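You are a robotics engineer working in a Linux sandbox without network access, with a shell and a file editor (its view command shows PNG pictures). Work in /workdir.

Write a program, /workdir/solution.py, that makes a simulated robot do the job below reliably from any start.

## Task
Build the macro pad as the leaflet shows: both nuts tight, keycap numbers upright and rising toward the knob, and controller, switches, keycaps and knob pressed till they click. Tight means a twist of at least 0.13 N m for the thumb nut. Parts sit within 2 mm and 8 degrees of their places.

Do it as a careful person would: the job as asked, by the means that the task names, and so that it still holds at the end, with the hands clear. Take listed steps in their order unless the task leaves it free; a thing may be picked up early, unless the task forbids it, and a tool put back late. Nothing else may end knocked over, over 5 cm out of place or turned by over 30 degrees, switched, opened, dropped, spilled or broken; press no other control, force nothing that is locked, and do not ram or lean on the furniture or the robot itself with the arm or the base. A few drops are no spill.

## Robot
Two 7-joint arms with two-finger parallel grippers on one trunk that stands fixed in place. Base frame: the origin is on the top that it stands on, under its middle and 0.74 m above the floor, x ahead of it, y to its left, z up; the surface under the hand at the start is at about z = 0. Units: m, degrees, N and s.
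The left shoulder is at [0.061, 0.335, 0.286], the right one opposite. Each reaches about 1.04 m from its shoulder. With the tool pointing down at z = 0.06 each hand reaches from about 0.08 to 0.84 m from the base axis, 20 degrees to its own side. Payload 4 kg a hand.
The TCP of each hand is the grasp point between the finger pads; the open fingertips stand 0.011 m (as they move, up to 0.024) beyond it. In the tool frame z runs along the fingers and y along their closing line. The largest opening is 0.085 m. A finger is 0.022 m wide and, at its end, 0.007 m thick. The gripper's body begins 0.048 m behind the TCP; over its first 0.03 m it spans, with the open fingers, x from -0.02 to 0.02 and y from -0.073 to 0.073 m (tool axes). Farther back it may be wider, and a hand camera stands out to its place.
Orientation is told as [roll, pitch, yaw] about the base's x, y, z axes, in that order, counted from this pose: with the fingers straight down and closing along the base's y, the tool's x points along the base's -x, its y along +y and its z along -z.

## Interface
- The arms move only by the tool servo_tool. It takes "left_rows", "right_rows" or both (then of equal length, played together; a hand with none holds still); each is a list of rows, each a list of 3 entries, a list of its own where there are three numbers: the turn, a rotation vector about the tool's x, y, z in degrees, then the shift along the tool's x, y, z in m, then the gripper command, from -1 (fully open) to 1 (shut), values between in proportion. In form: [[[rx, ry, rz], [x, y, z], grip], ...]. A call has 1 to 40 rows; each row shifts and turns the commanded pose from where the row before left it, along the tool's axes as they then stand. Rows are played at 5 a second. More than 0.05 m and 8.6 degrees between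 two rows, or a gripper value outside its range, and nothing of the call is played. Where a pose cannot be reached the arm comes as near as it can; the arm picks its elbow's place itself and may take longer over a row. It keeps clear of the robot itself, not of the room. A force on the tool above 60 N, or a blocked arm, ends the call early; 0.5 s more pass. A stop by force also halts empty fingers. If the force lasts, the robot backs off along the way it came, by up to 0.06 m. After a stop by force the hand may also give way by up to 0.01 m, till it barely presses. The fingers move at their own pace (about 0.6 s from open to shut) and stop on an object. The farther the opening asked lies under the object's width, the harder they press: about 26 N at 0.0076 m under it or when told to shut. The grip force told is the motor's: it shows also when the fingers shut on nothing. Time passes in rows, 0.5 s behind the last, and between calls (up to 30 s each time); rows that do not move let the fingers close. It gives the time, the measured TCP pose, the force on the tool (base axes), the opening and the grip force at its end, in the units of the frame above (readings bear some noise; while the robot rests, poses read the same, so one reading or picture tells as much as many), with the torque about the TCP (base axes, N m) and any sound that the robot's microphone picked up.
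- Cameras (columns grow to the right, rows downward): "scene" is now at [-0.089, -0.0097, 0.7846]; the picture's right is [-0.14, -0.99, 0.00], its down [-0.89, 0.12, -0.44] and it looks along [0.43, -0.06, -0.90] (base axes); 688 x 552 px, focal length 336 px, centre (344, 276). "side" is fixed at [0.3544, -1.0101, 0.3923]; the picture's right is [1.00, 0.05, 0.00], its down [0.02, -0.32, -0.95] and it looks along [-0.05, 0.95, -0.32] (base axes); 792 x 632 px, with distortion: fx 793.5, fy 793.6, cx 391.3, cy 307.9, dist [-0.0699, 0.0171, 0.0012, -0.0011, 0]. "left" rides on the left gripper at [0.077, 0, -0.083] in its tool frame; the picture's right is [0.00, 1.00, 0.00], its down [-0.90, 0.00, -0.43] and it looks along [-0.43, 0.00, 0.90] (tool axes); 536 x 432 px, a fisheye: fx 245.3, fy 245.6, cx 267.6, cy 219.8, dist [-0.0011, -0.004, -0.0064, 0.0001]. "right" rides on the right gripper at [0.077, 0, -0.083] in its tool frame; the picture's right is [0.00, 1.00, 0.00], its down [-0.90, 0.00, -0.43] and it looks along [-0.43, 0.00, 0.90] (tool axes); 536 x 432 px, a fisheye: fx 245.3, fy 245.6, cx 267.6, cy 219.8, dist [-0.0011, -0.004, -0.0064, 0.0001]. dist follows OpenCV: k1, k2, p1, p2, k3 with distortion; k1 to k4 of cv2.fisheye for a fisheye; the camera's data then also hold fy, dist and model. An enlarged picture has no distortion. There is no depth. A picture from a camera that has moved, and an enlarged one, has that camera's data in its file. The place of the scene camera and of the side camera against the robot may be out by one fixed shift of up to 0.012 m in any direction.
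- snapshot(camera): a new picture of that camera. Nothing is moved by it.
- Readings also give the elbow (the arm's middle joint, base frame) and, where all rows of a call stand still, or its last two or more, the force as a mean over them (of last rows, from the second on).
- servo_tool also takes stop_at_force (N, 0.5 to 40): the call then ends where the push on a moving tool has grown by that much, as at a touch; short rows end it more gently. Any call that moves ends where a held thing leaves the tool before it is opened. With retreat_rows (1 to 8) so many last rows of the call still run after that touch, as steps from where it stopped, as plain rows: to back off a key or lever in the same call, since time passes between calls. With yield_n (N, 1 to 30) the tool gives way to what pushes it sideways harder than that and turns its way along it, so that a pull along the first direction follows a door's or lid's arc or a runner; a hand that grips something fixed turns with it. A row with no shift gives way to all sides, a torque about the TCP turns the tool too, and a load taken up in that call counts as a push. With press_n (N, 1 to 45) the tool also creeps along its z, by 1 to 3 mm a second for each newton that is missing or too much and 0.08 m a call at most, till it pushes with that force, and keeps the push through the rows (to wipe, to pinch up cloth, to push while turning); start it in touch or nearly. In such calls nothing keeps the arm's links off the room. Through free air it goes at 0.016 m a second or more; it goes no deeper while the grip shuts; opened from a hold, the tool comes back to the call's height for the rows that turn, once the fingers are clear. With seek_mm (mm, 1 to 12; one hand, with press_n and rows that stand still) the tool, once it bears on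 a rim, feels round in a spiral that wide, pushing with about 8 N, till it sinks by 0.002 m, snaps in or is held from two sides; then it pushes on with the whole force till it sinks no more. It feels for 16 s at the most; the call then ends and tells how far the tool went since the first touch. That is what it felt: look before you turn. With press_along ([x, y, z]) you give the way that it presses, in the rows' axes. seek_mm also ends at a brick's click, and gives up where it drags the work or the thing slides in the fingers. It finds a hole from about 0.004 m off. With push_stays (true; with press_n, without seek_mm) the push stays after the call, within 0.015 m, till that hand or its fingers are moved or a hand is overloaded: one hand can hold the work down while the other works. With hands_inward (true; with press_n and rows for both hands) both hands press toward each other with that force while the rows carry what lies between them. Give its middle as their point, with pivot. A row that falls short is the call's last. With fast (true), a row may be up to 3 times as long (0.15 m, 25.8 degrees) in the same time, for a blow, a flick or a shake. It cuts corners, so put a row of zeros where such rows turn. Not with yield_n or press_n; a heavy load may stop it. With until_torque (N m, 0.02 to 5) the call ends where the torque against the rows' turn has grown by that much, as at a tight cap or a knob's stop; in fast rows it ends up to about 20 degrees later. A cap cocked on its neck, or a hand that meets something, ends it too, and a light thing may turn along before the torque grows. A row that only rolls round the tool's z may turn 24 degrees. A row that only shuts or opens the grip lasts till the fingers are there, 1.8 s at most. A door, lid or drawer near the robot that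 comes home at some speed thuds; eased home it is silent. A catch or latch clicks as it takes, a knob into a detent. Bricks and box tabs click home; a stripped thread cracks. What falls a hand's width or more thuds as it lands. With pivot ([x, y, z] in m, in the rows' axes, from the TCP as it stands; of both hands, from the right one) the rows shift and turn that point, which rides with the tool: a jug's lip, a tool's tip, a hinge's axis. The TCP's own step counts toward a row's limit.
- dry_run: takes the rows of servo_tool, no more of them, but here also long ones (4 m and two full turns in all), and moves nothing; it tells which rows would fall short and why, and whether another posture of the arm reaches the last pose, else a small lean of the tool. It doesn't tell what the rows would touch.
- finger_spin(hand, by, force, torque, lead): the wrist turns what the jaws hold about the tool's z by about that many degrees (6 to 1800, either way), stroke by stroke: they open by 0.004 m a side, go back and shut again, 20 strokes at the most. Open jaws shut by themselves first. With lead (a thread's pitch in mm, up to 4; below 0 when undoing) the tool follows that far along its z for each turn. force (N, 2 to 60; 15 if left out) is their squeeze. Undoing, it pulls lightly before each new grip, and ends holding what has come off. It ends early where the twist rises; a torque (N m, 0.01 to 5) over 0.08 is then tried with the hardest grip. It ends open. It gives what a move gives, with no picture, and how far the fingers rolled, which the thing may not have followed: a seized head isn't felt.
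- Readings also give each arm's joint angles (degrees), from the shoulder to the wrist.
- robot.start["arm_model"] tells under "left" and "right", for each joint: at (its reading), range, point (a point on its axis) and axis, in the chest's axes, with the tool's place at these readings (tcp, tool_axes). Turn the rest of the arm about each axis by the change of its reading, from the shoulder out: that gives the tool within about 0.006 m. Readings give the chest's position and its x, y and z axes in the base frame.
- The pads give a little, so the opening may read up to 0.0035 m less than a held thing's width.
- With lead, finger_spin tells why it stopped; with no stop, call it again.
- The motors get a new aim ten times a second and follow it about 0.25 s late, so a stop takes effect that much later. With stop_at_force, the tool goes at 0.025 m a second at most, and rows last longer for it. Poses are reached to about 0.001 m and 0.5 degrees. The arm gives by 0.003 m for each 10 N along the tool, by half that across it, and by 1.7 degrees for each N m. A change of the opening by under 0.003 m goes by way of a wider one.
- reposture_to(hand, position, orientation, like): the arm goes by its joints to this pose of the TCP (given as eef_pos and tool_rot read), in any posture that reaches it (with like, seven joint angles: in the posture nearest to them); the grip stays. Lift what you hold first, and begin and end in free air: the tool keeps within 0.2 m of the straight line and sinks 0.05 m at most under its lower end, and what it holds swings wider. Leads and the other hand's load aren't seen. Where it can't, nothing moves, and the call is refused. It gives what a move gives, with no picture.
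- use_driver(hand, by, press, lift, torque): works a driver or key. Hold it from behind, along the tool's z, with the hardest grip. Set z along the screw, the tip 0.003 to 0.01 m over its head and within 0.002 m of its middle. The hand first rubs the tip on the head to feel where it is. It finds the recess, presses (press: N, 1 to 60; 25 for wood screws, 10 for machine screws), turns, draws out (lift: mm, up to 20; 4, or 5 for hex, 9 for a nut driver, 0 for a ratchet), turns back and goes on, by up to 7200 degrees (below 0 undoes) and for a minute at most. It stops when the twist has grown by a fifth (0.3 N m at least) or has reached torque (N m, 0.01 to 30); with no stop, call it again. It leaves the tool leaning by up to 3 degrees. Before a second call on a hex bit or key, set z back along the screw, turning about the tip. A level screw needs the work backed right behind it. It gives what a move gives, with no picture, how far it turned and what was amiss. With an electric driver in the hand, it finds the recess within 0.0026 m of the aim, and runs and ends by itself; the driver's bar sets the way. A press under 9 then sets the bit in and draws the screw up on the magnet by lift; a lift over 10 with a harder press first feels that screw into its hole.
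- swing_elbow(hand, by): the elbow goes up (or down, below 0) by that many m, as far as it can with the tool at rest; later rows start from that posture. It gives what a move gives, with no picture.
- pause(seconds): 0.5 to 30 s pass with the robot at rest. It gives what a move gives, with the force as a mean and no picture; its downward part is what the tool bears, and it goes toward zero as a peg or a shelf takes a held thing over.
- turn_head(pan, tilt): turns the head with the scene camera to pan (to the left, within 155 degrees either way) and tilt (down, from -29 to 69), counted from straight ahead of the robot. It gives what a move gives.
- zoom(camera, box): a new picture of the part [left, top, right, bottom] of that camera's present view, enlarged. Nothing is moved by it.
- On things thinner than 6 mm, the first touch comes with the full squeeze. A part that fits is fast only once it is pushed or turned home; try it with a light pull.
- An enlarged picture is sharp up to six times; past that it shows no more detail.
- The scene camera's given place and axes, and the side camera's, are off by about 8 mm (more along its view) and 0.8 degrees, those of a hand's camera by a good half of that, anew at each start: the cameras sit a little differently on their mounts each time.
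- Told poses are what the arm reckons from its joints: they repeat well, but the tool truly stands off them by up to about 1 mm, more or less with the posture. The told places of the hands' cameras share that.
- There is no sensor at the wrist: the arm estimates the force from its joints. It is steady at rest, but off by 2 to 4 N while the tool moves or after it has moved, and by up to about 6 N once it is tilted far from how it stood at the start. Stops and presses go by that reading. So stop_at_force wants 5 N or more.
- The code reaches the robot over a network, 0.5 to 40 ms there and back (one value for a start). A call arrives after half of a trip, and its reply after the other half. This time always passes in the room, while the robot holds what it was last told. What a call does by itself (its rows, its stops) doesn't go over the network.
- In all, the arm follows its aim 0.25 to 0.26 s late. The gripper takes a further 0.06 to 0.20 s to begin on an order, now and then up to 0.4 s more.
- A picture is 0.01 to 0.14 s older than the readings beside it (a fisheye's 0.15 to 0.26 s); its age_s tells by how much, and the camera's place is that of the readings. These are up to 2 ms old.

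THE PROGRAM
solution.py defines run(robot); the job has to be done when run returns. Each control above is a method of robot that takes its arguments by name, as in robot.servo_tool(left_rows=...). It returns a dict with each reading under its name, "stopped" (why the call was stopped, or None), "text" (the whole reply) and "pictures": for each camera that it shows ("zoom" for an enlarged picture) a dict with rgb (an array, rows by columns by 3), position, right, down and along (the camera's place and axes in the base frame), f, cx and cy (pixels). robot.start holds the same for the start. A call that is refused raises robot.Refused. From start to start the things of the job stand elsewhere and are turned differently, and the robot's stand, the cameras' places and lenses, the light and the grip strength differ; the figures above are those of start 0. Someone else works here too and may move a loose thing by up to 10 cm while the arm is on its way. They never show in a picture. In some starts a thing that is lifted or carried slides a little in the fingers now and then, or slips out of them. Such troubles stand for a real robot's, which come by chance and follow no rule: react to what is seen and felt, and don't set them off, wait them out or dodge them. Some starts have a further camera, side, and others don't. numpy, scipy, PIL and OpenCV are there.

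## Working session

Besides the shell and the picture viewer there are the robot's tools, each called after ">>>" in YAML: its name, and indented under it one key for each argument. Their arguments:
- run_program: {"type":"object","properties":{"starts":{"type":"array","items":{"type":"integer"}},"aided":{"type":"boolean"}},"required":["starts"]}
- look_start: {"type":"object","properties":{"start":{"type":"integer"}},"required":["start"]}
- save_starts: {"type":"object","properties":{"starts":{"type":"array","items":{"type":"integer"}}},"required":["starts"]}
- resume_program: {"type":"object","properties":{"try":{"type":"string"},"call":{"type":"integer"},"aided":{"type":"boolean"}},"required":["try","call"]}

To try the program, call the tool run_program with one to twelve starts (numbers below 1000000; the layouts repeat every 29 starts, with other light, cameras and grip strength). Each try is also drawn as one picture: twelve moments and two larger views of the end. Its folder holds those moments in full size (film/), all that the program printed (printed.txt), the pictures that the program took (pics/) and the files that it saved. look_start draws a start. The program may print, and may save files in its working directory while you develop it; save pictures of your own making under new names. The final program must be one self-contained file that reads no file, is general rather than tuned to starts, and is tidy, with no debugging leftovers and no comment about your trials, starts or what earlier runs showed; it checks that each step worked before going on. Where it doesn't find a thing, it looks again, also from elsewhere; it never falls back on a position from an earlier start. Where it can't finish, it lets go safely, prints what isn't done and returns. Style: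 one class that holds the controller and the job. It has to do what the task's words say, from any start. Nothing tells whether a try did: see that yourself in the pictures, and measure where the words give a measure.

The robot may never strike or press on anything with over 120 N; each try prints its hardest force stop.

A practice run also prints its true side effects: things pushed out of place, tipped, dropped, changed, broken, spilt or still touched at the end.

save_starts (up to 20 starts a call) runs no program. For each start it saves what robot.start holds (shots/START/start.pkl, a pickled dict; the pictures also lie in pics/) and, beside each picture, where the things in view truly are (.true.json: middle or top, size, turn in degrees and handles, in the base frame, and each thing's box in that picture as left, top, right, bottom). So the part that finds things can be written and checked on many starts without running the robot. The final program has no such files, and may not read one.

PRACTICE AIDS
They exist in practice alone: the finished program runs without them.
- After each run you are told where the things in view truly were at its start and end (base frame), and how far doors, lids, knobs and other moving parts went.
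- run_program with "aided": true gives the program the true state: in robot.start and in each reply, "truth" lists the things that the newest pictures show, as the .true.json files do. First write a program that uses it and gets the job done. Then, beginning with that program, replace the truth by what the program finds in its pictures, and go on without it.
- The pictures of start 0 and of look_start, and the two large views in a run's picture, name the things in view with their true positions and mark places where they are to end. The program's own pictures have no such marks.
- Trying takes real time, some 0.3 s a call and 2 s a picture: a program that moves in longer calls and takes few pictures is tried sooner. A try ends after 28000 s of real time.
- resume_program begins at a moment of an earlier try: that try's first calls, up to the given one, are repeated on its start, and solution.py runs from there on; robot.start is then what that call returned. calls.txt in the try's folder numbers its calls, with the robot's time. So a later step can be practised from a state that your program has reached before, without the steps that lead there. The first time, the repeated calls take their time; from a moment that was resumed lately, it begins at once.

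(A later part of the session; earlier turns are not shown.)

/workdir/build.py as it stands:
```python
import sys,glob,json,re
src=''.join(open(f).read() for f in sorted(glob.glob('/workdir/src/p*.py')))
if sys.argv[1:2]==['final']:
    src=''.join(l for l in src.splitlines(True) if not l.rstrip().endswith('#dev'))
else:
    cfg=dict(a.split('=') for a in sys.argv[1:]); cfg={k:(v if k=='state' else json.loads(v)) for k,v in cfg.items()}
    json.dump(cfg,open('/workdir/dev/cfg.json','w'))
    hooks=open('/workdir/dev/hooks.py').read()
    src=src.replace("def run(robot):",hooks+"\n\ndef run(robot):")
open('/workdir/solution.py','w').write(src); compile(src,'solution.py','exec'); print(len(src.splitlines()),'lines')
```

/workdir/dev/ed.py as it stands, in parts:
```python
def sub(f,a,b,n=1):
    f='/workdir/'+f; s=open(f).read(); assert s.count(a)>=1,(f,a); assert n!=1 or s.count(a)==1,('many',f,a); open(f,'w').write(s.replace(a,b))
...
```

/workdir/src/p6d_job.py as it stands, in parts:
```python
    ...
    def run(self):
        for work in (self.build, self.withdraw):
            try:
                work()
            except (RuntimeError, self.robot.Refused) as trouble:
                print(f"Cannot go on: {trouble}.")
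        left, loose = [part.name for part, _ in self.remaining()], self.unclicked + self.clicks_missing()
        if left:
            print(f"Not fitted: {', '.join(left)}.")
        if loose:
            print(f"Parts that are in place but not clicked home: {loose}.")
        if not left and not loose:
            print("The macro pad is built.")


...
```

```bash
cd /workdir; python3 - <<'E'
import ast,re,collections
s=open('solution.py').read(); t=ast.parse(s)
words=collections.Counter(re.findall(r'[A-Za-z_]\w*',s))
for n in ast.walk(t):
    if isinstance(n,(ast.FunctionDef,ast.ClassDef)):
        if words[n.name]<2 and n.name not in('__init__',): print('unused def',n.name)
    if isinstance(n,ast.FunctionDef):
        st={x.id for x in ast.walk(n) if isinstance(x,ast.Name) and isinstance(x.ctx,ast.Store)}|{a.arg for a in n.args.args}
        ld={x.id for x in ast.walk(n) if isinstance(x,ast.Name) and isinstance(x.ctx,ast.Load)}
        for v in st-ld-{'_','self'}: print('unused local',n.name,v)
for n in t.body:
    if isinstance(n,ast.Assign):
        for x in ast.walk(n):
            if isinstance(x,ast.Name) and isinstance(x.ctx,ast.Store) and words[x.id]<2: print('unused global',x.id)
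at_s={x.attr for x in ast.walk(t) if isinstance(x,ast.Attribute) and isinstance(x.ctx,ast.Store)}
kw={k.arg for x in ast.walk(t) if isinstance(x,ast.Call) and getattr(x.func,'id','')=='Record' for k in x.keywords if k.arg}
at_l={x.attr for x in ast.walk(t) if isinstance(x,ast.Attribute) and isinstance(x.ctx,ast.Load)}
print('unread attrs',(at_s|kw)-at_l)
print([i for i,l in enumerate(s.split('\n')) if l!=l.rstrip()], re.findall(r'\n\n\n\n+.{30}',s))
E
grep -n "#" solution.py | grep -v "# ------" | cut -c1-170; grep -c print solution.py; grep -v '#dev$' src/p4_arm.py | head -215
```

```text
unread attrs set()
[] ['\n\n\n\n# ----------------------------']
18:TABLE_LOW, TABLE_HIGH = (-0.12, -0.85), (0.9, 0.85)  # the stretch of the base frame's x and y that is searched
177:# The pad's frame: x toward the knob, y away from the yellow stripe, z up from the table.
480:# A tint is log(red / green), log(green / blue) and a little of log(green), less that of the table's wood.
486:LEVELS = (0, 0.01, 0.022)  # the heights at which a small part may lie: on the table, on a tray, on the pad
754:ARM_GIVE = 0.3 * MM  # along the tool, for each N
1772:            if self.clicked:  # the least pull would now draw it out again, or the switch under it
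1831:                if plan.seat is not None and len(part.seats) > 1:  # another of its kind may lie in the way
1930:        aside = 3.4 * MM * (part is self.kit.switch)  # one finger only, lest the stem wedge between the two
4

# ---------------------------------------------------------------- the arms

HANDS = ("left", "right")
SIDE = {"left": 1, "right": -1}
UPPER_ARM, FOREARM, WRIST_TO_TCP = 0.4208, 0.3143, 0.3095
JOINT_SIGNS = {"left": np.array([-1, 1, 1, 1, 1, 1, 1]), "right": np.array([1, 1, -1, 1, -1, 1, -1])}
JOINT_LOW = np.array([-170, -120, -170, 14, -170, -112, -168])
JOINT_HIGH = np.array([170, 120, 170, 141, 170, 112, 168])
POINTING_DOWN = turn("y", 180)
FULL_OPENING = 0.085
PARKED = np.array([0, -5, 0, 50, 0, 105, 90.0])
CAMERA = frame(np.array([[0, -0.9026, -0.4304], [1, 0, 0], [0, -0.4304, 0.9026]]), [0.077, 0, -0.083])
TRAVEL_HEIGHT = 0.09
ARM_GIVE = 0.3 * MM  # along the tool, for each N
SEARCH_PLACES = [(0.15, 0.48), (0.15, 0.18), (0.4, 0.45), (0.4, 0.15), (0.0, 0.5), (0.0, 0.16), (0.6, 0.42),
                 (0.15, -0.48), (0.15, -0.18), (0.4, -0.45), (0.4, -0.15), (0.0, -0.5), (0.0, -0.16), (0.6, -0.42)]


def other_hand(hand):
    return HANDS[hand == "left"]


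def shoulder(hand):
    return np.array([0.06, 0.33 * SIDE[hand], 0.2858])


def skeleton(hand, joints):
    """Elbow, wrist and tool pose at these joint angles."""
    q = joints * JOINT_SIGNS[hand]
    elbow = shift(*shoulder(hand)) @ turn("z", q[0]) @ turn("y", q[1]) @ shift(z=UPPER_ARM)
    wrist = elbow @ turn("z", q[2]) @ turn("y", q[3]) @ shift(z=FOREARM)
    tool = wrist @ turn("z", q[4]) @ turn("y", q[5]) @ turn("z", q[6] + 180) @ shift(z=WRIST_TO_TCP)
    return elbow[:3, 3], wrist[:3, 3], tool


def ball_angles(axes, share):
    """Turns about z, y and z that give the axes: the way with the smaller turns, the last weighed by `share`."""
    first = np.degrees(np.arctan2(axes[1, 2], axes[0, 2]))
    second = np.degrees(np.arccos(np.clip(axes[2, 2], -1, 1)))
    third = np.degrees(np.arctan2(axes[2, 1], -axes[2, 0]))
    if (1 - share) * abs(first) + share * abs(third) > 90:
        return first - np.copysign(180, first), -second, third - np.copysign(180, third)
    return first, second, third


def posture(hand, tool, swivel):
    """Joint angles for the tool pose, with the elbow swung inward by `swivel` degrees; None if out of range."""
    span = tool[:3, 3] - WRIST_TO_TCP * tool[:3, 2] - shoulder(hand)
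    length = np.linalg.norm(span)
    bend = (length ** 2 - UPPER_ARM ** 2 - FOREARM ** 2) / (2 * UPPER_ARM * FOREARM)
    if abs(bend) >= 1:
        return None
    bend = np.degrees(np.arccos(bend))
    lift = np.degrees(np.arccos((length ** 2 + UPPER_ARM ** 2 - FOREARM ** 2) / (2 * length * UPPER_ARM)))
    upper = (turn("z", np.degrees(np.arctan2(span[1], span[0]))) @ turn("y", np.degrees(np.arccos(span[2] / length)))
             @ turn("z", swivel * SIDE[hand]) @ turn("y", -lift))
    rest = inverse(upper @ turn("y", bend)) @ tool @ turn("z", 180)
    joints = np.r_[ball_angles(upper, 0.5), bend, ball_angles(rest, 0.0)] * JOINT_SIGNS[hand]
    return joints if (joints > JOINT_LOW).all() and (joints < JOINT_HIGH).all() else None


def follow(hand, joints, step):
    """The joint angles after a small step of the tool, which the arm shares out with the least motion."""
    tool = skeleton(hand, joints)[2]
    slopes = np.array([difference(skeleton(hand, joints + change)[2], tool) for change in 0.1 * np.eye(7)]).T / 0.1
    return joints + np.linalg.pinv(slopes) @ step


def robot_solids():
    """The mast with its foot and bracket, and the arms' fixed columns."""
    return [solid(None, ring(49, sides=12), 0, 45), solid(None, ring(40, sides=12), 45, 300),
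            block(0, 0.067, -0.015, 0.015, 0.115, 0.089),
            solid(None, ring(25, (-20, 0), 8), 110, 850, ring(70, (-150, 0), 8))] + [
        solid(None, ring(48, shoulder(hand)[:2] / MM, 12), 0, 340) for hand in HANDS]


def hand_balls(opening):
    """Balls (x, y, z, radius) in the tool's frame that fill the hand; the first four are the fingertips."""
    tip, balls = finger_reach(opening), []
    for side in (-1, 1):
        balls[:0] = [(x, side * (opening / 2 + 0.005), tip - 0.008, 0.008) for x in (-0.005, 0.005)]
        balls += [(0, side * (opening / 2 + 0.014), -0.022, 0.016), (0, side * (0.043 + 0.1 * opening), -0.052, 0.021),
                  (0.045, side * 0.025, -0.17, 0.024)]
    return np.array(balls + [(0, 0, -0.06, 0.025), (0, 0, -0.105, 0.038), (0, 0, -0.145, 0.044), (0, 0, -0.195, 0.044),
                             (0, 0, -0.25, 0.044), (0.083, 0, -0.098, 0.018), (0.055, 0, -0.115, 0.012)])


def arm_balls(hand, joints):
    """Balls in the base frame that fill the arm from the shoulder to the wrist; the first three are by its column."""
    elbow, wrist, _ = skeleton(hand, joints)
    upper, lower = np.linspace(shoulder(hand), elbow, 6), np.linspace(elbow, wrist, 5)[1:]
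    return np.vstack([np.c_[upper, np.full(6, 0.062)], np.c_[lower, np.full(4, 0.058)]])


def parked_balls(hand):
    """Balls in the base frame that fill the parked arm with its hand."""
    balls = hand_balls(FULL_OPENING)
    return np.vstack([arm_balls(hand, PARKED), np.c_[apply(skeleton(hand, PARKED)[2], balls[:, :3]), balls[:, 3]]])


PARKED_BALLS = {hand: parked_balls(hand) for hand in HANDS}
PAD_BULK = edge_model([block(-0.126, 0.126, -0.022, 0.022, 0.036)], 1000)


def upright_tool(place, yaw, lean=0.0):
    """The tool pointing down at a place, its camera toward `yaw`; a lean above zero lifts the camera."""
    return shift(*place) @ turn("z", yaw + 180) @ POINTING_DOWN @ turn("y", lean)


def square_holds(part, pose):
    """Where the pads may lie flat on the part: the closing line's heading, the width, and points of the faces."""
    for pair, along in itertools.product(part.sides, np.arange(-60, 61, 15) * MM if part.long else [0]):
        face = pose @ shift(pair.x) @ turn("z", pair.across) @ shift(y=along)
        slope, length = abs(face[2, 0]), min(pair.half_length, 0.011)
        if slope <= part.slope and abs(along) <= pair.half_length:
            band = apply(face, [(0, y, z) for y in np.linspace(-length, length, 7) for z in np.linspace(*part.band, 5)])
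            sink = slope * pair.width / 2 * part.long
            yield Record(heading=heading(face), width=pair.width, centre=band.mean(0), band=band - UP * sink, sink=sink,
                         cost=7.5 * abs(along) + 6 * slope * part.long + 0.5 * (pair.x > 0))


def skewed_holds(part, pose):
    """Holds on a small part from every side, for where its faces cannot be got at."""
    corners, middle = apply(pose, part.model.corners), apply(pose, part.middle)
    for by in range(0, 180, 20):
        line = turn("z", by)[:3, 0]
        span = (corners - middle) @ line
        band = middle + np.array(list(itertools.product((-4, 0, 4), repeat=3))) * MM
        yield Record(heading=by, width=np.ptp(span), centre=middle + line * (span.min() + span.max()) / 2,
                     band=band, sink=0, cost=40 * np.ptp(span) - 0.6)


def grasps(part, pose, holds, floor, for_seat):
    """Ways to grip the part where it lies, each with the tool's pose, its lean and how much of the faces it covers."""
    across, deep = np.meshgrid([0] if part.long else np.arange(-8, 8.1, 2), np.arange(-12, 16.1, 0.4), indexing="ij")
    offsets = np.stack([across, np.zeros_like(across), deep], -1) * MM
    for hold, facing in itertools.product(holds, (-90, 90)):
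        tip, yaw = finger_reach(hold.width), hold.heading + facing
        level = upright_tool(hold.centre, yaw)
        own = np.degrees(np.arctan2(-pose[:3, 2] @ level[:3, 0], -pose[:3, 2] @ level[:3, 2]))
        slants = [0] if part.long else (0, 10, -10, 20, -20, 31, -31, 42, -42)
        leans = own + np.array(slants) if for_seat else [own * part.long, 15, -15, 30, -25, -33, 45, 55]
        for lean in (lean for lean in leans if -36 <= lean <= 58):
            start = upright_tool(hold.centre, yaw, lean) @ shift(z=-tip)
            corners = apply(start, offsets[..., None, :] + [(-0.011, 0, tip), (0.011, 0, tip)])
            free = (corners[..., 2].min(-1) > floor + 0.7 * MM) & (deep < 6.1 + 4 * part.long + hold.sink / MM)
            if for_seat or part.long:
                free &= apply(inverse(pose), corners)[..., 2].min(-1) > part.lowest - hold.sink
            inside = apply(inverse(start), hold.band) - offsets[..., None, :]
            bite = np.minimum(0.011 - np.abs(inside[..., 0]), tip - inside[..., 2])
            covers = np.clip(bite / (3 * MM), 0, 1).mean(-1) * free
            for i, j in enumerate(np.argmax(covers + 0.001 * free * deep, axis=1)):
                if covers[i, j] > part.firm:
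                    yield Record(tool=start @ shift(*offsets[i, j]), width=hold.width, lean=lean, slant=lean - own,
                                 cover=covers[i, j], offset=abs(across[i, j]), cost=hold.cost,
                                 waist=apply(inverse(pose), hold.centre))


def putting_leans(load):
    """The tool's leans for laying a held part down, each after how badly it would then land; the best first."""
    part, leans = load.part, np.arange(-36, 59, 2)
    ups = np.c_[np.sin(np.radians(leans)), 0 * leans, -np.cos(np.radians(leans))]
    tilts = np.degrees(np.arccos(np.clip(ups @ load.pose[:3, 2], -1, 1)))
    falls = (apply(load.pose, part.model.corners) @ ups.T).min(0) - (fingertips(load.width) @ ups.T).min(0)
    off = np.abs(tilts - np.clip(tilts, *part.calm)) + 0.1 * np.abs(tilts - part.calm[0])
    return sorted(zip(off + 0.02 * np.abs(leans) + 2.5 * np.maximum(falls, 0) / MM, leans))


def fit_in_fingers(load, tool, views):
    """The pose of a held part. It may have slid, swung or rocked, and the fingers give a little to either side."""
    part, pivot = load.part, shift(*apply(load.pose, load.waist))
    leeway = (5, 1.5, 4, 4, 6, 1) if part.long else (3, 1.5, 3, 5, 10, 2)
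    near = np.multiply(leeway, (0.4, 0.7, 0.2, 0.5, 0.4, 1))
    rocks = (0, 0.7 * part.taper, -0.7 * part.taper) if part.taper else (0,)
    rocked = [shift(y=aside * MM) @ turn("x", by) @ inverse(pivot) @ load.pose
              for aside, by in itertools.product((0, -1.4, 1.4), rocks)]
    tries = [(pose, (6, 4, 2, 1.3)) for pose in rocked] + [(rocked[0], (12, 8, 5, 3, 2, 1.3))]
    best = max((fit(part.model, tool @ pivot @ pose, views, near, reaches, tool[:3, :3]) for pose, reaches in tries),
               key=lambda pose: support(part.model, pose, views))
    if match(part.model, best, views) < max(0.55, 0.85 * load.clear):
        slides, swings = (range(-24, 25, 4), range(-33, 34, 3)) if part.long else (range(-8, 9, 2), range(-48, 49, 12))
        ways = itertools.product(slides, swings, (-3, 0, 3, 6), rocked[:1] if part.long else rocked)
        starts = [tool @ shift(x * MM, 0, z * MM) @ pivot @ turn("y", by) @ pose for x, by, z, pose in ways]
        other = search(part.model, starts, views, leeway, 4, tool[:3, :3])
        if support(part.model, other, views) > 1.15 * max(support(part.model, best, views), 5):
            return other
    return best


def turns_left(pose, seat):
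    """By how many degrees a nut can surely still be turned, but at least a short stroke."""
    return max((pose[2, 3] - seat[2, 3] - 0.4 * MM) / PITCH * 360, 57)


def crowding(part, pose, tool, opening, view):
    """The share of the fingers' room that the view shows taken up by something other than the part."""
    tip = finger_reach(opening)
    points = apply(tool, [(x, side * (opening / 2 + y * MM), tip - z * MM) for side in (-1, 1)
                          for x in np.linspace(-0.012, 0.012, 7) for y, z in ((0, 0), (4, 0), (8, 0), (15, 8))])
    back = inverse(pose)
    points = points[~hidden(part.model, apply(back, points + 2 * (points - view.pose[:3, 3]) * 0.2),
                            apply(back, view.pose[:3, 3]))]
    if not len(points):
        return 0.0
    pixels = project(view, points)[None]
    tints, sharp = sample(view.tint, pixels)[0], sample(view.sharpness, pixels)[0] > 0.06
    coloured = (unlike(tints, "wood") > 0.55) & (unlike(tints, "brown") > 0.5)
    wooden = (sharp | (unlike(tints, "wood") > 0.55)) * (0.4 if apply(tool, (0, 0, tip))[2] > 0.007 else 1.0)
    return float(np.maximum(coloured, wooden).sum() / 56)
```

```bash
cd /workdir; python3 - <<'E'
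exec(open('/workdir/dev/ed.py').read())
sub('src/p6d_job.py','except (RuntimeError, self.robot.Refused) as trouble:','except (RuntimeError, ValueError, IndexError, self.robot.Refused) as trouble:')
s=open('src/p0_head.py').read().rstrip('\n')+'\n\n'; open('src/p0_head.py','w').write(s)
E
python3 build.py final; python3 - <<'E'
import re
s=open('/workdir/solution.py').read(); print(re.findall(r'.{20}\n\n\n\n+.{70}',s), [m[-40:] for m in re.findall(r'[^\n]\n\n# -{10}.*',s)], max(map(len,s.split('\n'))), 'dev' in s)
E
cp solution.py /tmp/final_057.py; md5sum solution.py
```

```text
2102 lines
['model, pose, views))\n\n\n\n# ---------------------------------------------------------------- fin'] ['-------------------------------- the kit', '------------- pictures and model fitting', '------------------------------- the arms'] 120 False
f02782d8802d7b708830d3be2c478166  solution.py
```

```bash
cd /workdir; python3 - <<'E'
import glob,re
fs=sorted(glob.glob('src/p*.py'))
for i,f in enumerate(fs):
    s=open(f).read(); body=s.strip('\n')
    lead='' if i==0 else '\n' if body.startswith('    ') else '\n\n'
    open(f,'w').write(lead+body+'\n')
E
python3 build.py final; diff <(grep -v '^$' solution.py) <(grep -v '^$' /tmp/final_057.py) && echo same-but-blank; python3 - <<'E'
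import re
s=open('/workdir/solution.py').read(); print(re.findall(r'.{20}\n\n\n\n+.{70}',s), re.findall(r'[^\n]\n\n(?:# -{10}|def |class ).*',s))
E
cp solution.py /tmp/final_057.py; md5sum solution.py; tail -22 solution.py
```

```text
2104 lines
same-but-blank
[] [')\n\ndef shift(x=0.0, y=0.0, z=0.0):', 's\n\ndef oblong(half_x, half_y, cut=0.0, at=(0, 0)):', 'g\n\ndef make_view(picture, pose=None):']
a0ffaf0d6db183b7b7750c2d7643a50c  solution.py
                self.put_down(hand)
            self.leave(hand, 0)
            self.park(hand)

    def run(self):
        for work in (self.build, self.withdraw):
            try:
                work()
            except (RuntimeError, ValueError, IndexError, self.robot.Refused) as trouble:
                print(f"Cannot go on: {trouble}.")
        left, loose = [part.name for part, _ in self.remaining()], self.unclicked + self.clicks_missing()
        if left:
            print(f"Not fitted: {', '.join(left)}.")
        if loose:
            print(f"Parts that are in place but not clicked home: {loose}.")
        if not left and not loose:
            print("The macro pad is built.")


def run(robot):
    builder = MacroPadBuilder(robot)
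    builder.run()
```

>>> run_program:
  starts: [20,21,22,23,24,25,26,27,28,203,247,250]

```text
start 20: the program ran to its end; ended at 1758 s after 1200 calls; force stops 0; side effects: none; picture: runs/057_start20/film.png
truly, at the start (base frame, m): macro pad base middle [0.283, 0.083, 0.017], turned -82.0 degrees; circuit board middle [0.403, 0.265, 0.023], turned -90.0 degrees; switch plate middle [0.385, 0.005, 0.014], turned -93.0 degrees; thumb nut middle [0.13, -0.235, 0.006], turned -23.0 degrees; thumb nut middle [0.458, 0.0, 0.006], turned 48.0 degrees; blue controller middle [0.531, 0.414, 0.006], turned -11.0 degrees; key switch middle [0.449, 0.166, 0.008], turned -48.0 degrees; key switch middle [0.46, 0.446, 0.008], turned 153.0 degrees; key switch middle [0.21, 0.186, 0.008], turned 102.0 degrees; key switch middle [0.236, 0.265, 0.008], turned -60.0 degrees; key switch middle [0.335, 0.245, 0.008], turned 90.0 degrees; key switch middle [0.511, 0.503, 0.008], turned 159.0 degrees; red keycap middle [0.378, -0.171, 0.006], turned -94.0 degrees; orange keycap middle [0.51, -0.288, 0.006], turned -9.0 degrees; yellow keycap middle [0.209, -0.155, 0.006], turned -125.0 degrees; green keycap middle [0.332, -0.246, 0.006], turned -36.0 degrees
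truly, at the end (base frame, m): macro pad base middle [0.284, 0.083, 0.017], turned -82.0 degrees; circuit board middle [0.284, 0.083, 0.029], turned -82.0 degrees; switch plate middle [0.284, 0.083, 0.022], turned -82.0 degrees; thumb nut middle [0.299, 0.009, 0.03], turned -54.0 degrees; thumb nut middle [0.278, 0.159, 0.03], turned 16.0 degrees; blue controller middle [0.269, 0.194, 0.026], turned -82.0 degrees; key switch middle [0.291, 0.055, 0.026], turned -82.0 degrees; key switch middle [0.272, 0.129, 0.026], turned -82.0 degrees; key switch middle [0.278, 0.111, 0.026], turned -82.0 degrees; key switch middle [0.291, 0.074, 0.026], turned -84.0 degrees; key switch middle [0.286, 0.093, 0.026], turned -83.0 degrees; key switch middle [0.289, 0.036, 0.026], turned 98.0 degrees; red keycap middle [0.272, 0.129, 0.037], turned -83.0 degrees; orange keycap middle [0.278, 0.111, 0.037], turned -82.0 degrees; yellow keycap middle [0.286, 0.093, 0.037], turned -83.0 degrees; green keycap middle [0.291, 0.074, 0.037], turned -82.0 degrees
The macro pad is built.

start 21: the program ran to its end; ended at 1707 s after 1082 calls; force stops 0; side effects: none; picture: runs/057_start21/film.png
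truly, at the start (base frame, m): macro pad base middle [0.308, 0.208, 0.017], turned -93.0 degrees; circuit board middle [0.39, 0.379, 0.023], turned -91.0 degrees; switch plate middle [0.411, 0.112, 0.014], turned -108.0 degrees; thumb nut middle [0.198, 0.059, 0.006], turned 147.0 degrees; thumb nut middle [0.361, -0.205, 0.006], turned -132.0 degrees; blue controller middle [0.215, 0.617, 0.006], turned 134.0 degrees; key switch middle [0.28, 0.567, 0.008], turned -145.0 degrees; key switch middle [0.241, 0.172, 0.008], turned 168.0 degrees; key switch middle [0.147, 0.174, 0.008], turned 45.0 degrees; key switch middle [0.231, 0.306, 0.008], turned 83.0 degrees; key switch middle [0.194, 0.389, 0.008], turned -149.0 degrees; key switch middle [0.457, 0.411, 0.008], turned -96.0 degrees; red keycap middle [0.256, 0.001, 0.006], turned -47.0 degrees; orange keycap middle [0.229, 0.117, 0.006], turned 48.0 degrees; yellow keycap middle [0.405, -0.069, 0.006], turned -89.0 degrees; green keycap middle [0.398, -0.151, 0.006], turned 15.0 degrees
truly, at the end (base frame, m): macro pad base middle [0.314, 0.207, 0.017], turned -92.0 degrees; circuit board middle [0.314, 0.207, 0.029], turned -92.0 degrees; switch plate middle [0.314, 0.207, 0.022], turned -92.0 degrees; thumb nut middle [0.322, 0.282, 0.03], turned 95.0 degrees; thumb nut middle [0.316, 0.131, 0.03], turned -111.0 degrees; blue controller middle [0.319, 0.319, 0.026], turned -92.0 degrees; key switch middle [0.314, 0.236, 0.026], turned -93.0 degrees; key switch middle [0.31, 0.255, 0.026], turned 88.0 degrees; key switch middle [0.311, 0.16, 0.026], turned -92.0 degrees; key switch middle [0.316, 0.179, 0.026], turned 87.0 degrees; key switch middle [0.32, 0.197, 0.026], turned 88.0 degrees; key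 switch middle [0.318, 0.217, 0.026], turned 86.0 degrees; red keycap middle [0.31, 0.255, 0.037], turned -92.0 degrees; orange keycap middle [0.314, 0.236, 0.037], turned -92.0 degrees; yellow keycap middle [0.318, 0.217, 0.037], turned -92.0 degrees; green keycap middle [0.32, 0.197, 0.037], turned -91.0 degrees
The macro pad is built.

start 22: the program ran to its end; ended at 722 s after 578 calls; force stops 0; side effects: none; picture: runs/057_start22/film.png
truly, at the start (base frame, m): macro pad base middle [0.325, 0.451, 0.017], turned -148.0 degrees; circuit board middle [0.53, 0.229, 0.023], turned -133.0 degrees; switch plate middle [0.388, 0.036, 0.014], turned -108.0 degrees; thumb nut middle [0.365, 0.187, 0.006], turned -24.0 degrees; thumb nut middle [0.072, -0.042, 0.006], turned 39.0 degrees; blue controller middle [0.429, 0.597, 0.006], turned 145.0 degrees; key switch middle [0.537, 0.391, 0.008], turned 116.0 degrees; key switch middle [0.203, 0.192, 0.008], turned -22.0 degrees; key switch middle [0.75, 0.44, 0.008], turned 66.0 degrees; key switch middle [0.746, 0.248, 0.008], turned -116.0 degrees; key switch middle [0.493, 0.385, 0.007], turned 115.0 degrees; key switch middle [0.492, 0.439, 0.008], turned 165.0 degrees; red keycap middle [0.102, 0.061, 0.006], turned -106.0 degrees; orange keycap middle [0.119, -0.124, 0.006], turned 175.0 degrees; yellow keycap middle [0.235, 0.01, 0.006], turned -141.0 degrees; green keycap middle [0.063, -0.089, 0.006], turned -142.0 degrees
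truly, at the end (base frame, m): macro pad base middle [0.323, 0.453, 0.017], turned -147.0 degrees; circuit board middle [0.323, 0.454, 0.029], turned -147.0 degrees; switch plate middle [0.322, 0.453, 0.022], turned -147.0 degrees; thumb nut middle [0.39, 0.49, 0.03], turned 32.0 degrees; thumb nut middle [0.279, -0.06, 0.006], turned 102.0 degrees; blue controller middle [0.429, 0.597, 0.006], turned 145.0 degrees; key switch middle [0.537, 0.391, 0.008], turned 116.0 degrees; key switch middle [0.203, 0.192, 0.008], turned -22.0 degrees; key switch middle [0.75, 0.44, 0.008], turned 66.0 degrees; key switch middle [0.746, 0.248, 0.008], turned -116.0 degrees; key switch middle [0.493, 0.385, 0.007], turned 115.0 degrees; key switch middle [0.492, 0.439, 0.008], turned 165.0 degrees; red keycap middle [0.102, 0.061, 0.006], turned -106.0 degrees; orange keycap middle [0.119, -0.124, 0.006], turned 175.0 degrees; yellow keycap middle [0.235, 0.01, 0.006], turned -141.0 degrees; green keycap middle [0.063, -0.089, 0.006], turned -142.0 degrees
Cannot go on: the nut would not go into its place.
Not fitted: nut, controller, switch, switch, switch, switch, switch, switch, keycap F1, keycap F2, keycap F3, keycap F4, keycap F5, keycap F6, knob.

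start 23: the program ran to its end; ended at 1715 s after 1187 calls; force stops 0; side effects: none; picture: runs/057_start23/film.png
truly, at the start (base frame, m): macro pad base middle [0.284, -0.014, 0.017], turned -87.0 degrees; circuit board middle [0.402, 0.05, 0.021], turned 108.0 degrees; switch plate middle [0.382, -0.156, 0.014], turned -94.0 degrees; thumb nut middle [0.502, -0.325, 0.006], turned 58.0 degrees; thumb nut middle [0.183, -0.313, 0.006], turned -113.0 degrees; blue controller middle [0.415, 0.276, 0.006], turned 130.0 degrees; key switch middle [0.206, 0.178, 0.008], turned 61.0 degrees; key switch middle [0.198, 0.057, 0.008], turned -115.0 degrees; key switch middle [0.146, 0.066, 0.008], turned -171.0 degrees; key switch middle [0.119, 0.243, 0.008], turned -65.0 degrees; key switch middle [0.31, 0.367, 0.008], turned -91.0 degrees; key switch middle [0.356, 0.376, 0.008], turned -105.0 degrees; red keycap middle [0.202, -0.231, 0.006], turned -114.0 degrees; orange keycap middle [0.384, -0.368, 0.006], turned 11.0 degrees; yellow keycap middle [0.444, -0.163, 0.006], turned -54.0 degrees; green keycap middle [0.535, -0.279, 0.006], turned -137.0 degrees
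truly, at the end (base frame, m): macro pad base middle [0.281, -0.014, 0.017], turned -91.0 degrees; circuit board middle [0.281, -0.014, 0.029], turned -90.0 degrees; switch plate middle [0.281, -0.013, 0.022], turned -90.0 degrees; thumb nut middle [0.287, 0.062, 0.03], turned 103.0 degrees; thumb nut middle [0.285, -0.09, 0.03], turned -146.0 degrees; blue controller middle [0.282, 0.098, 0.026], turned -91.0 degrees; key switch middle [0.279, -0.061, 0.026], turned 90.0 degrees; key switch middle [0.284, -0.042, 0.026], turned 90.0 degrees; key switch middle [0.275, 0.034, 0.026], turned 89.0 degrees; key switch middle [0.284, -0.004, 0.026], turned -90.0 degrees; key switch middle [0.279, 0.015, 0.026], turned -91.0 degrees; red keycap middle [0.275, 0.034, 0.037], turned -90.0 degrees; orange keycap middle [0.279, 0.015, 0.037], turned -89.0 degrees; yellow keycap middle [0.284, -0.004, 0.037], turned -90.0 degrees; green keycap middle [0.287, -0.023, 0.037], turned -90.0 degrees; blue keycap middle [0.284, -0.042, 0.037], turned -89.0 degrees
The macro pad is built.

start 24: the program ran to its end; ended at 1904 s after 1314 calls; force stops 0; side effects: none; picture: runs/057_start24/film.png
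truly, at the start (base frame, m): macro pad base middle [0.276, -0.029, 0.017], turned -91.0 degrees; circuit board middle [0.44, 0.145, 0.023], turned -89.0 degrees; switch plate middle [0.38, -0.165, 0.014], turned -89.0 degrees; thumb nut middle [0.354, 0.043, 0.006], turned 147.0 degrees; thumb nut middle [0.091, -0.236, 0.006], turned -112.0 degrees; blue controller middle [0.529, 0.322, 0.006], turned -106.0 degrees; key switch middle [0.524, 0.365, 0.008], turned 11.0 degrees; key switch middle [0.374, 0.172, 0.008], turned -110.0 degrees; key switch middle [0.167, 0.357, 0.008], turned 175.0 degrees; key switch middle [0.381, 0.294, 0.008], turned 144.0 degrees; key switch middle [0.351, 0.118, 0.008], turned -54.0 degrees; key switch middle [0.134, -0.002, 0.008], turned -46.0 degrees; red keycap middle [0.197, -0.236, 0.006], turned -97.0 degrees; orange keycap middle [0.172, -0.364, 0.006], turned -107.0 degrees; yellow keycap middle [0.315, -0.244, 0.006], turned -52.0 degrees; green keycap middle [0.452, -0.181, 0.006], turned 147.0 degrees
truly, at the end (base frame, m): macro pad base middle [0.274, -0.027, 0.017], turned -92.0 degrees; circuit board middle [0.273, -0.026, 0.029], turned -92.0 degrees; switch plate middle [0.274, -0.026, 0.022], turned -92.0 degrees; thumb nut middle [0.281, 0.049, 0.03], turned 130.0 degrees; thumb nut middle [0.276, -0.103, 0.03], turned -77.0 degrees; blue controller middle [0.278, 0.086, 0.026], turned -92.0 degrees; key switch middle [0.276, -0.055, 0.026], turned -91.0 degrees; key switch middle [0.277, -0.017, 0.026], turned -92.0 degrees; key switch middle [0.269, 0.022, 0.026], turned 88.0 degrees; key switch middle [0.273, 0.003, 0.026], turned 88.0 degrees; key switch middle [0.279, -0.036, 0.026], turned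 -91.0 degrees; key switch middle [0.27, -0.073, 0.026], turned 88.0 degrees; red keycap middle [0.269, 0.022, 0.037], turned -92.0 degrees; orange keycap middle [0.273, 0.003, 0.037], turned -92.0 degrees; yellow keycap middle [0.277, -0.017, 0.037], turned -92.0 degrees; green keycap middle [0.279, -0.036, 0.037], turned -91.0 degrees
The macro pad is built.

start 25: the program ran to its end; ended at 2018 s after 1354 calls; force stops 0; side effects: none; picture: runs/057_start25/film.png
truly, at the start (base frame, m): macro pad base middle [0.188, 0.087, 0.017], turned -101.0 degrees; circuit board middle [0.455, 0.231, 0.019], turned -89.0 degrees; switch plate middle [0.43, -0.025, 0.014], turned -92.0 degrees; thumb nut middle [0.421, -0.244, 0.006], turned -180.0 degrees; thumb nut middle [0.182, -0.231, 0.006], turned -174.0 degrees; blue controller middle [0.33, 0.143, 0.006], turned -44.0 degrees; key switch middle [0.545, 0.412, 0.008], turned -138.0 degrees; key switch middle [0.356, 0.522, 0.008], turned -100.0 degrees; key switch middle [0.272, 0.2, 0.008], turned 58.0 degrees; key switch middle [0.462, 0.415, 0.008], turned -156.0 degrees; key switch middle [0.212, 0.437, 0.008], turned 57.0 degrees; key switch middle [0.305, 0.056, 0.008], turned -125.0 degrees; red keycap middle [0.361, -0.104, 0.006], turned -72.0 degrees; orange keycap middle [0.435, 0.118, 0.006], turned 55.0 degrees; yellow keycap middle [0.396, -0.206, 0.006], turned -120.0 degrees; green keycap middle [0.374, 0.079, 0.006], turned -133.0 degrees
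truly, at the end (base frame, m): macro pad base middle [0.197, 0.084, 0.017], turned -103.0 degrees; circuit board middle [0.196, 0.085, 0.029], turned -103.0 degrees; switch plate middle [0.196, 0.085, 0.022], turned -103.0 degrees; thumb nut middle [0.184, 0.009, 0.03], turned -118.0 degrees; thumb nut middle [0.219, 0.157, 0.03], turned -157.0 degrees; blue controller middle [0.223, 0.194, 0.026], turned -103.0 degrees; key switch middle [0.201, 0.093, 0.026], turned -103.0 degrees; key switch middle [0.201, 0.113, 0.026], turned -103.0 degrees; key switch middle [0.193, 0.056, 0.026], turned 77.0 degrees; key switch middle [0.201, 0.133, 0.026], turned -103.0 degrees; key switch middle [0.183, 0.039, 0.026], turned 77.0 degrees; key switch middle [0.2, 0.074, 0.026], turned -104.0 degrees; red keycap middle [0.201, 0.133, 0.037], turned -104.0 degrees; orange keycap middle [0.201, 0.113, 0.037], turned -103.0 degrees; yellow keycap middle [0.201, 0.093, 0.037], turned -104.0 degrees; green keycap middle [0.2, 0.074, 0.037], turned -103.0 degrees
The macro pad is built.

start 26: the program ran to its end; ended at 1432 s after 1044 calls; force stops 0; side effects: none; picture: runs/057_start26/film.png
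truly, at the start (base frame, m): macro pad base middle [0.28, -0.074, 0.017], turned -90.0 degrees; circuit board middle [0.403, 0.115, 0.023], turned -90.0 degrees; switch plate middle [0.435, -0.143, 0.014], turned -79.0 degrees; thumb nut middle [0.238, -0.431, 0.006], turned -174.0 degrees; thumb nut middle [0.414, -0.276, 0.006], turned -95.0 degrees; blue controller middle [0.181, 0.127, 0.006], turned 91.0 degrees; key switch middle [0.491, 0.299, 0.008], turned -150.0 degrees; key switch middle [0.466, 0.069, 0.008], turned -23.0 degrees; key switch middle [0.48, 0.111, 0.008], turned -158.0 degrees; key switch middle [0.339, 0.319, 0.008], turned 152.0 degrees; key switch middle [0.541, 0.248, 0.008], turned 60.0 degrees; key switch middle [0.254, 0.304, 0.008], turned -41.0 degrees; red keycap middle [0.362, -0.318, 0.006], turned -90.0 degrees; orange keycap middle [0.209, 0.06, 0.006], turned -111.0 degrees; yellow keycap middle [0.357, -0.265, 0.006], turned -80.0 degrees; green keycap middle [0.218, -0.218, 0.006], turned 158.0 degrees
truly, at the end (base frame, m): macro pad base middle [0.281, -0.075, 0.017], turned -91.0 degrees; circuit board middle [0.281, -0.075, 0.029], turned -91.0 degrees; switch plate middle [0.281, -0.074, 0.022], turned -91.0 degrees; thumb nut middle [0.287, 0.001, 0.03], turned -164.0 degrees; thumb nut middle [0.285, -0.151, 0.03], turned -121.0 degrees; blue controller middle [0.283, 0.037, 0.026], turned -90.0 degrees; key switch middle [0.284, -0.065, 0.026], turned -91.0 degrees; key switch middle [0.287, -0.084, 0.026], turned -90.0 degrees; key switch middle [0.276, -0.027, 0.026], turned -91.0 degrees; key switch middle [0.279, -0.046, 0.026], turned 90.0 degrees; key switch middle [0.278, -0.122, 0.026], turned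 -90.0 degrees; key switch middle [0.284, -0.103, 0.026], turned 89.0 degrees; red keycap middle [0.276, -0.027, 0.037], turned -91.0 degrees; orange keycap middle [0.279, -0.046, 0.037], turned -90.0 degrees; yellow keycap middle [0.284, -0.065, 0.037], turned -91.0 degrees; green keycap middle [0.287, -0.084, 0.037], turned -90.0 degrees
The macro pad is built.

start 27: the program ran to its end; ended at 1632 s after 1160 calls; force stops 0; side effects: none; picture: runs/057_start27/film.png
truly, at the start (base frame, m): macro pad base middle [0.271, -0.085, 0.017], turned -84.0 degrees; circuit board middle [0.421, 0.018, 0.021], turned -106.0 degrees; switch plate middle [0.403, -0.215, 0.014], turned -90.0 degrees; thumb nut middle [0.153, -0.103, 0.006], turned -108.0 degrees; thumb nut middle [0.435, -0.438, 0.006], turned -98.0 degrees; blue controller middle [0.399, 0.352, 0.006], turned 25.0 degrees; key switch middle [0.208, 0.152, 0.008], turned 163.0 degrees; key switch middle [0.356, -0.163, 0.008], turned 160.0 degrees; key switch middle [0.195, 0.091, 0.008], turned 112.0 degrees; key switch middle [0.191, -0.026, 0.008], turned 111.0 degrees; key switch middle [0.33, 0.264, 0.008], turned -146.0 degrees; key switch middle [0.34, 0.089, 0.008], turned -96.0 degrees; red keycap middle [0.247, -0.383, 0.006], turned -96.0 degrees; orange keycap middle [0.323, -0.521, 0.006], turned -77.0 degrees; yellow keycap middle [0.213, -0.335, 0.006], turned -74.0 degrees; green keycap middle [0.156, -0.179, 0.006], turned -106.0 degrees
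truly, at the end (base frame, m): macro pad base middle [0.278, -0.086, 0.017], turned -76.0 degrees; circuit board middle [0.279, -0.086, 0.029], turned -76.0 degrees; switch plate middle [0.279, -0.086, 0.022], turned -76.0 degrees; thumb nut middle [0.265, -0.011, 0.03], turned -143.0 degrees; thumb nut middle [0.301, -0.159, 0.03], turned -45.0 degrees; blue controller middle [0.252, 0.023, 0.026], turned -77.0 degrees; key switch middle [0.27, -0.059, 0.026], turned 104.0 degrees; key switch middle [0.262, -0.041, 0.026], turned 104.0 degrees; key switch middle [0.288, -0.133, 0.026], turned -76.0 degrees; key switch middle [0.288, -0.113, 0.026], turned -77.0 degrees; key switch middle [0.287, -0.094, 0.026], turned -76.0 degrees; key switch middle [0.279, -0.076, 0.026], turned -75.0 degrees; red keycap middle [0.262, -0.041, 0.037], turned -76.0 degrees; orange keycap middle [0.27, -0.059, 0.037], turned -76.0 degrees; yellow keycap middle [0.279, -0.076, 0.037], turned -76.0 degrees; green keycap middle [0.287, -0.094, 0.037], turned -76.0 degrees
The macro pad is built.

start 28: the program ran to its end; ended at 1749 s after 1212 calls; force stops 0; side effects: none; picture: runs/057_start28/film.png
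truly, at the start (base frame, m): macro pad base middle [0.282, 0.016, 0.017], turned -98.0 degrees; circuit board middle [0.443, 0.292, 0.019], turned -173.0 degrees; switch plate middle [0.431, -0.112, 0.014], turned -69.0 degrees; thumb nut middle [0.135, -0.017, 0.006], turned 97.0 degrees; thumb nut middle [0.109, -0.106, 0.006], turned 25.0 degrees; blue controller middle [0.058, 0.138, 0.006], turned 55.0 degrees; key switch middle [0.424, 0.21, 0.008], turned 73.0 degrees; key switch middle [0.481, 0.014, 0.008], turned 143.0 degrees; key switch middle [0.435, 0.104, 0.008], turned 53.0 degrees; key switch middle [0.188, 0.062, 0.008], turned 50.0 degrees; key switch middle [0.187, 0.173, 0.008], turned 162.0 degrees; key switch middle [0.197, 0.013, 0.008], turned 27.0 degrees; red keycap middle [0.231, -0.154, 0.006], turned -97.0 degrees; orange keycap middle [0.37, -0.24, 0.006], turned -115.0 degrees; yellow keycap middle [0.309, -0.311, 0.006], turned -60.0 degrees; green keycap middle [0.247, -0.405, 0.006], turned -34.0 degrees
truly, at the end (base frame, m): macro pad base middle [0.276, 0.016, 0.017], turned -96.0 degrees; circuit board middle [0.276, 0.016, 0.029], turned -96.0 degrees; switch plate middle [0.276, 0.016, 0.022], turned -96.0 degrees; thumb nut middle [0.289, 0.091, 0.03], turned 12.0 degrees; thumb nut middle [0.273, -0.06, 0.03], turned -3.0 degrees; blue controller middle [0.288, 0.127, 0.026], turned -96.0 degrees; key switch middle [0.28, 0.025, 0.026], turned 174.0 degrees; key switch middle [0.275, 0.064, 0.026], turned 174.0 degrees; key switch middle [0.281, 0.006, 0.026], turned 83.0 degrees; key switch middle [0.27, -0.032, 0.026], turned 84.0 degrees; key switch middle [0.277, 0.044, 0.026], turned 84.0 degrees; key switch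 middle [0.276, -0.013, 0.026], turned 83.0 degrees; red keycap middle [0.275, 0.064, 0.037], turned -95.0 degrees; orange keycap middle [0.277, 0.044, 0.037], turned -96.0 degrees; yellow keycap middle [0.28, 0.025, 0.037], turned -96.0 degrees; green keycap middle [0.281, 0.006, 0.037], turned -96.0 degrees
The macro pad is built.

start 203: the program ran to its end; ended at 1814 s after 1272 calls; force stops 0; side effects: none; picture: runs/057_start203/film.png
truly, at the start (base frame, m): macro pad base middle [0.133, -0.042, 0.017], turned -107.0 degrees; circuit board middle [0.299, -0.033, 0.018], turned 73.0 degrees; switch plate middle [0.359, -0.217, 0.014], turned -86.0 degrees; thumb nut middle [0.386, -0.333, 0.006], turned 161.0 degrees; thumb nut middle [0.488, -0.302, 0.006], turned -116.0 degrees; blue controller middle [0.43, 0.23, 0.006], turned 130.0 degrees; key switch middle [0.247, 0.158, 0.008], turned 179.0 degrees; key switch middle [0.056, 0.197, 0.008], turned -34.0 degrees; key switch middle [0.548, 0.287, 0.008], turned 10.0 degrees; key switch middle [0.229, 0.236, 0.02], turned 126.0 degrees; key switch middle [0.179, 0.16, 0.008], turned -19.0 degrees; key switch middle [0.219, 0.118, 0.008], turned 138.0 degrees; red keycap middle [0.287, -0.187, 0.006], turned -81.0 degrees; orange keycap middle [0.211, -0.36, 0.006], turned -110.0 degrees; yellow keycap middle [0.227, -0.217, 0.006], turned -123.0 degrees; green keycap middle [0.355, -0.106, 0.006], turned 79.0 degrees
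truly, at the end (base frame, m): macro pad base middle [0.134, -0.041, 0.017], turned -111.0 degrees; circuit board middle [0.134, -0.042, 0.029], turned -111.0 degrees; switch plate middle [0.134, -0.042, 0.022], turned -111.0 degrees; thumb nut middle [0.166, 0.028, 0.03], turned 160.0 degrees; thumb nut middle [0.112, -0.114, 0.03], turned -179.0 degrees; blue controller middle [0.174, 0.063, 0.026], turned -111.0 degrees; key switch middle [0.145, 0.005, 0.026], turned -111.0 degrees; key switch middle [0.136, -0.053, 0.026], turned -20.0 degrees; key switch middle [0.127, -0.069, 0.026], turned -111.0 degrees; key switch middle [0.115, -0.085, 0.026], turned -111.0 degrees; key switch middle [0.14, -0.034, 0.026], turned 70.0 degrees; key switch middle [0.142, -0.014, 0.026], turned -110.0 degrees; red keycap middle [0.145, 0.005, 0.037], turned -111.0 degrees; orange keycap middle [0.142, -0.014, 0.037], turned -111.0 degrees; yellow keycap middle [0.14, -0.034, 0.037], turned -110.0 degrees; green keycap middle [0.136, -0.053, 0.037], turned -112.0 degrees
The macro pad is built.

start 247: the program ran to its end; ended at 1877 s after 1387 calls; force stops 0; side effects: none; picture: runs/057_start247/film.png
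truly, at the start (base frame, m): macro pad base middle [0.204, 0.033, 0.017], turned 9.0 degrees; circuit board middle [0.428, 0.261, 0.023], turned -81.0 degrees; switch plate middle [0.403, -0.043, 0.014], turned -95.0 degrees; thumb nut middle [0.459, 0.121, 0.006], turned -169.0 degrees; thumb nut middle [0.209, -0.058, 0.006], turned 14.0 degrees; blue controller middle [0.276, 0.195, 0.006], turned -3.0 degrees; key switch middle [0.292, 0.138, 0.008], turned 159.0 degrees; key switch middle [0.364, 0.113, 0.008], turned -88.0 degrees; key switch middle [0.188, 0.136, 0.008], turned 152.0 degrees; key switch middle [0.326, 0.511, 0.008], turned -168.0 degrees; key switch middle [0.421, 0.519, 0.008], turned 20.0 degrees; key switch middle [0.325, 0.221, 0.008], turned 124.0 degrees; red keycap middle [0.196, -0.16, 0.006], turned -116.0 degrees; orange keycap middle [0.147, -0.24, 0.006], turned 39.0 degrees; yellow keycap middle [0.261, -0.185, 0.006], turned -69.0 degrees; green keycap middle [0.516, -0.111, 0.006], turned -79.0 degrees
truly, at the end (base frame, m): macro pad base middle [0.205, 0.029, 0.017], turned 7.0 degrees; circuit board middle [0.205, 0.029, 0.029], turned 7.0 degrees; switch plate middle [0.205, 0.029, 0.022], turned 7.0 degrees; thumb nut middle [0.129, 0.024, 0.03], turned 114.0 degrees; thumb nut middle [0.28, 0.044, 0.03], turned -23.0 degrees; blue controller middle [0.093, 0.015, 0.026], turned 7.0 degrees; key switch middle [0.177, 0.023, 0.026], turned 8.0 degrees; key switch middle [0.214, 0.036, 0.026], turned -173.0 degrees; key switch middle [0.233, 0.035, 0.026], turned 6.0 degrees; key switch middle [0.158, 0.017, 0.026], turned 7.0 degrees; key switch middle [0.252, 0.033, 0.026], turned 7.0 degrees; key switch middle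 [0.195, 0.031, 0.026], turned 7.0 degrees; red keycap middle [0.158, 0.017, 0.037], turned 7.0 degrees; orange keycap middle [0.177, 0.023, 0.037], turned 7.0 degrees; yellow keycap middle [0.195, 0.031, 0.037], turned 7.0 degrees; green keycap middle [0.214, 0.036, 0.037], turned 7.0 degrees
The macro pad is built.

start 250: the program ran to its end; ended at 2106 s after 1600 calls; force stops 0; side effects: none; picture: runs/057_start250/film.png
truly, at the start (base frame, m): macro pad base middle [0.146, 0.086, 0.017], turned 70.0 degrees; circuit board middle [0.384, 0.177, 0.023], turned -95.0 degrees; switch plate middle [0.327, -0.067, 0.014], turned -69.0 degrees; thumb nut middle [0.419, -0.23, 0.006], turned 89.0 degrees; thumb nut middle [0.629, -0.235, 0.006], turned -179.0 degrees; blue controller middle [0.344, 0.447, 0.006], turned 101.0 degrees; key switch middle [0.35, 0.328, 0.008], turned 53.0 degrees; key switch middle [0.134, 0.262, 0.008], turned -57.0 degrees; key switch middle [0.455, 0.172, 0.008], turned -110.0 degrees; key switch middle [0.481, 0.299, 0.008], turned -74.0 degrees; key switch middle [0.406, 0.409, 0.008], turned 64.0 degrees; key switch middle [0.214, 0.388, 0.008], turned 103.0 degrees; red keycap middle [0.434, -0.112, 0.006], turned -55.0 degrees; orange keycap middle [0.224, -0.102, 0.006], turned -59.0 degrees; yellow keycap middle [0.217, -0.318, 0.006], turned -59.0 degrees; green keycap middle [0.208, -0.225, 0.006], turned -172.0 degrees
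truly, at the end (base frame, m): macro pad base middle [0.144, 0.085, 0.017], turned 70.0 degrees; circuit board middle [0.144, 0.085, 0.029], turned 70.0 degrees; switch plate middle [0.145, 0.085, 0.022], turned 70.0 degrees; thumb nut middle [0.114, 0.016, 0.03], turned 27.0 degrees; thumb nut middle [0.166, 0.158, 0.03], turned 42.0 degrees; blue controller middle [0.106, -0.02, 0.026], turned 70.0 degrees; key switch middle [0.152, 0.113, 0.026], turned 70.0 degrees; key switch middle [0.137, 0.058, 0.026], turned 69.0 degrees; key switch middle [0.163, 0.129, 0.026], turned -20.0 degrees; key switch middle [0.139, 0.077, 0.026], turned -110.0 degrees; key switch middle [0.142, 0.096, 0.026], turned -110.0 degrees; key switch middle [0.134, 0.038, 0.026], turned 70.0 degrees; red keycap middle [0.134, 0.038, 0.037], turned 69.0 degrees; orange keycap middle [0.137, 0.058, 0.037], turned 69.0 degrees; yellow keycap middle [0.139, 0.077, 0.037], turned 70.0 degrees; green keycap middle [0.142, 0.096, 0.037], turned 69.0 degrees
The macro pad is built.
```

```bash
cd /workdir; ls runs/057_start20 runs/057_start20/film; ls runs/057_start20/pics | wc -l; ls runs/057_start20/pics | tail -8; tail -5 runs/057_start20/calls.txt; grep -v -E "servo_tool$|zoom$|pause$|reposture_to$" runs/057_start22/calls.txt | head -20
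```

```text
runs/057_start20:
calls.txt
film
film.png
pics
printed.txt
solution.py

runs/057_start20/film:
00_0s.png
01_51s.png
02_100s.png
03_160s.png
04_255s.png
05_394s.png
06_605s.png
07_760s.png
08_943s.png
09_1167s.png
10_1432s.png
11_1758s.png
554
980_zoom.json
980_zoom.png
988_zoom.json
988_zoom.png
991_zoom.json
991_zoom.png
995_zoom.json
995_zoom.png
1188 1746.3 s zoom
1189 1747.7 s servo_tool
1190 1756.2 s reposture_to
1191 1757.0 s servo_tool
1192 1757.7 s servo_tool
9 25.0 s turn_head
11 26.0 s snapshot
```

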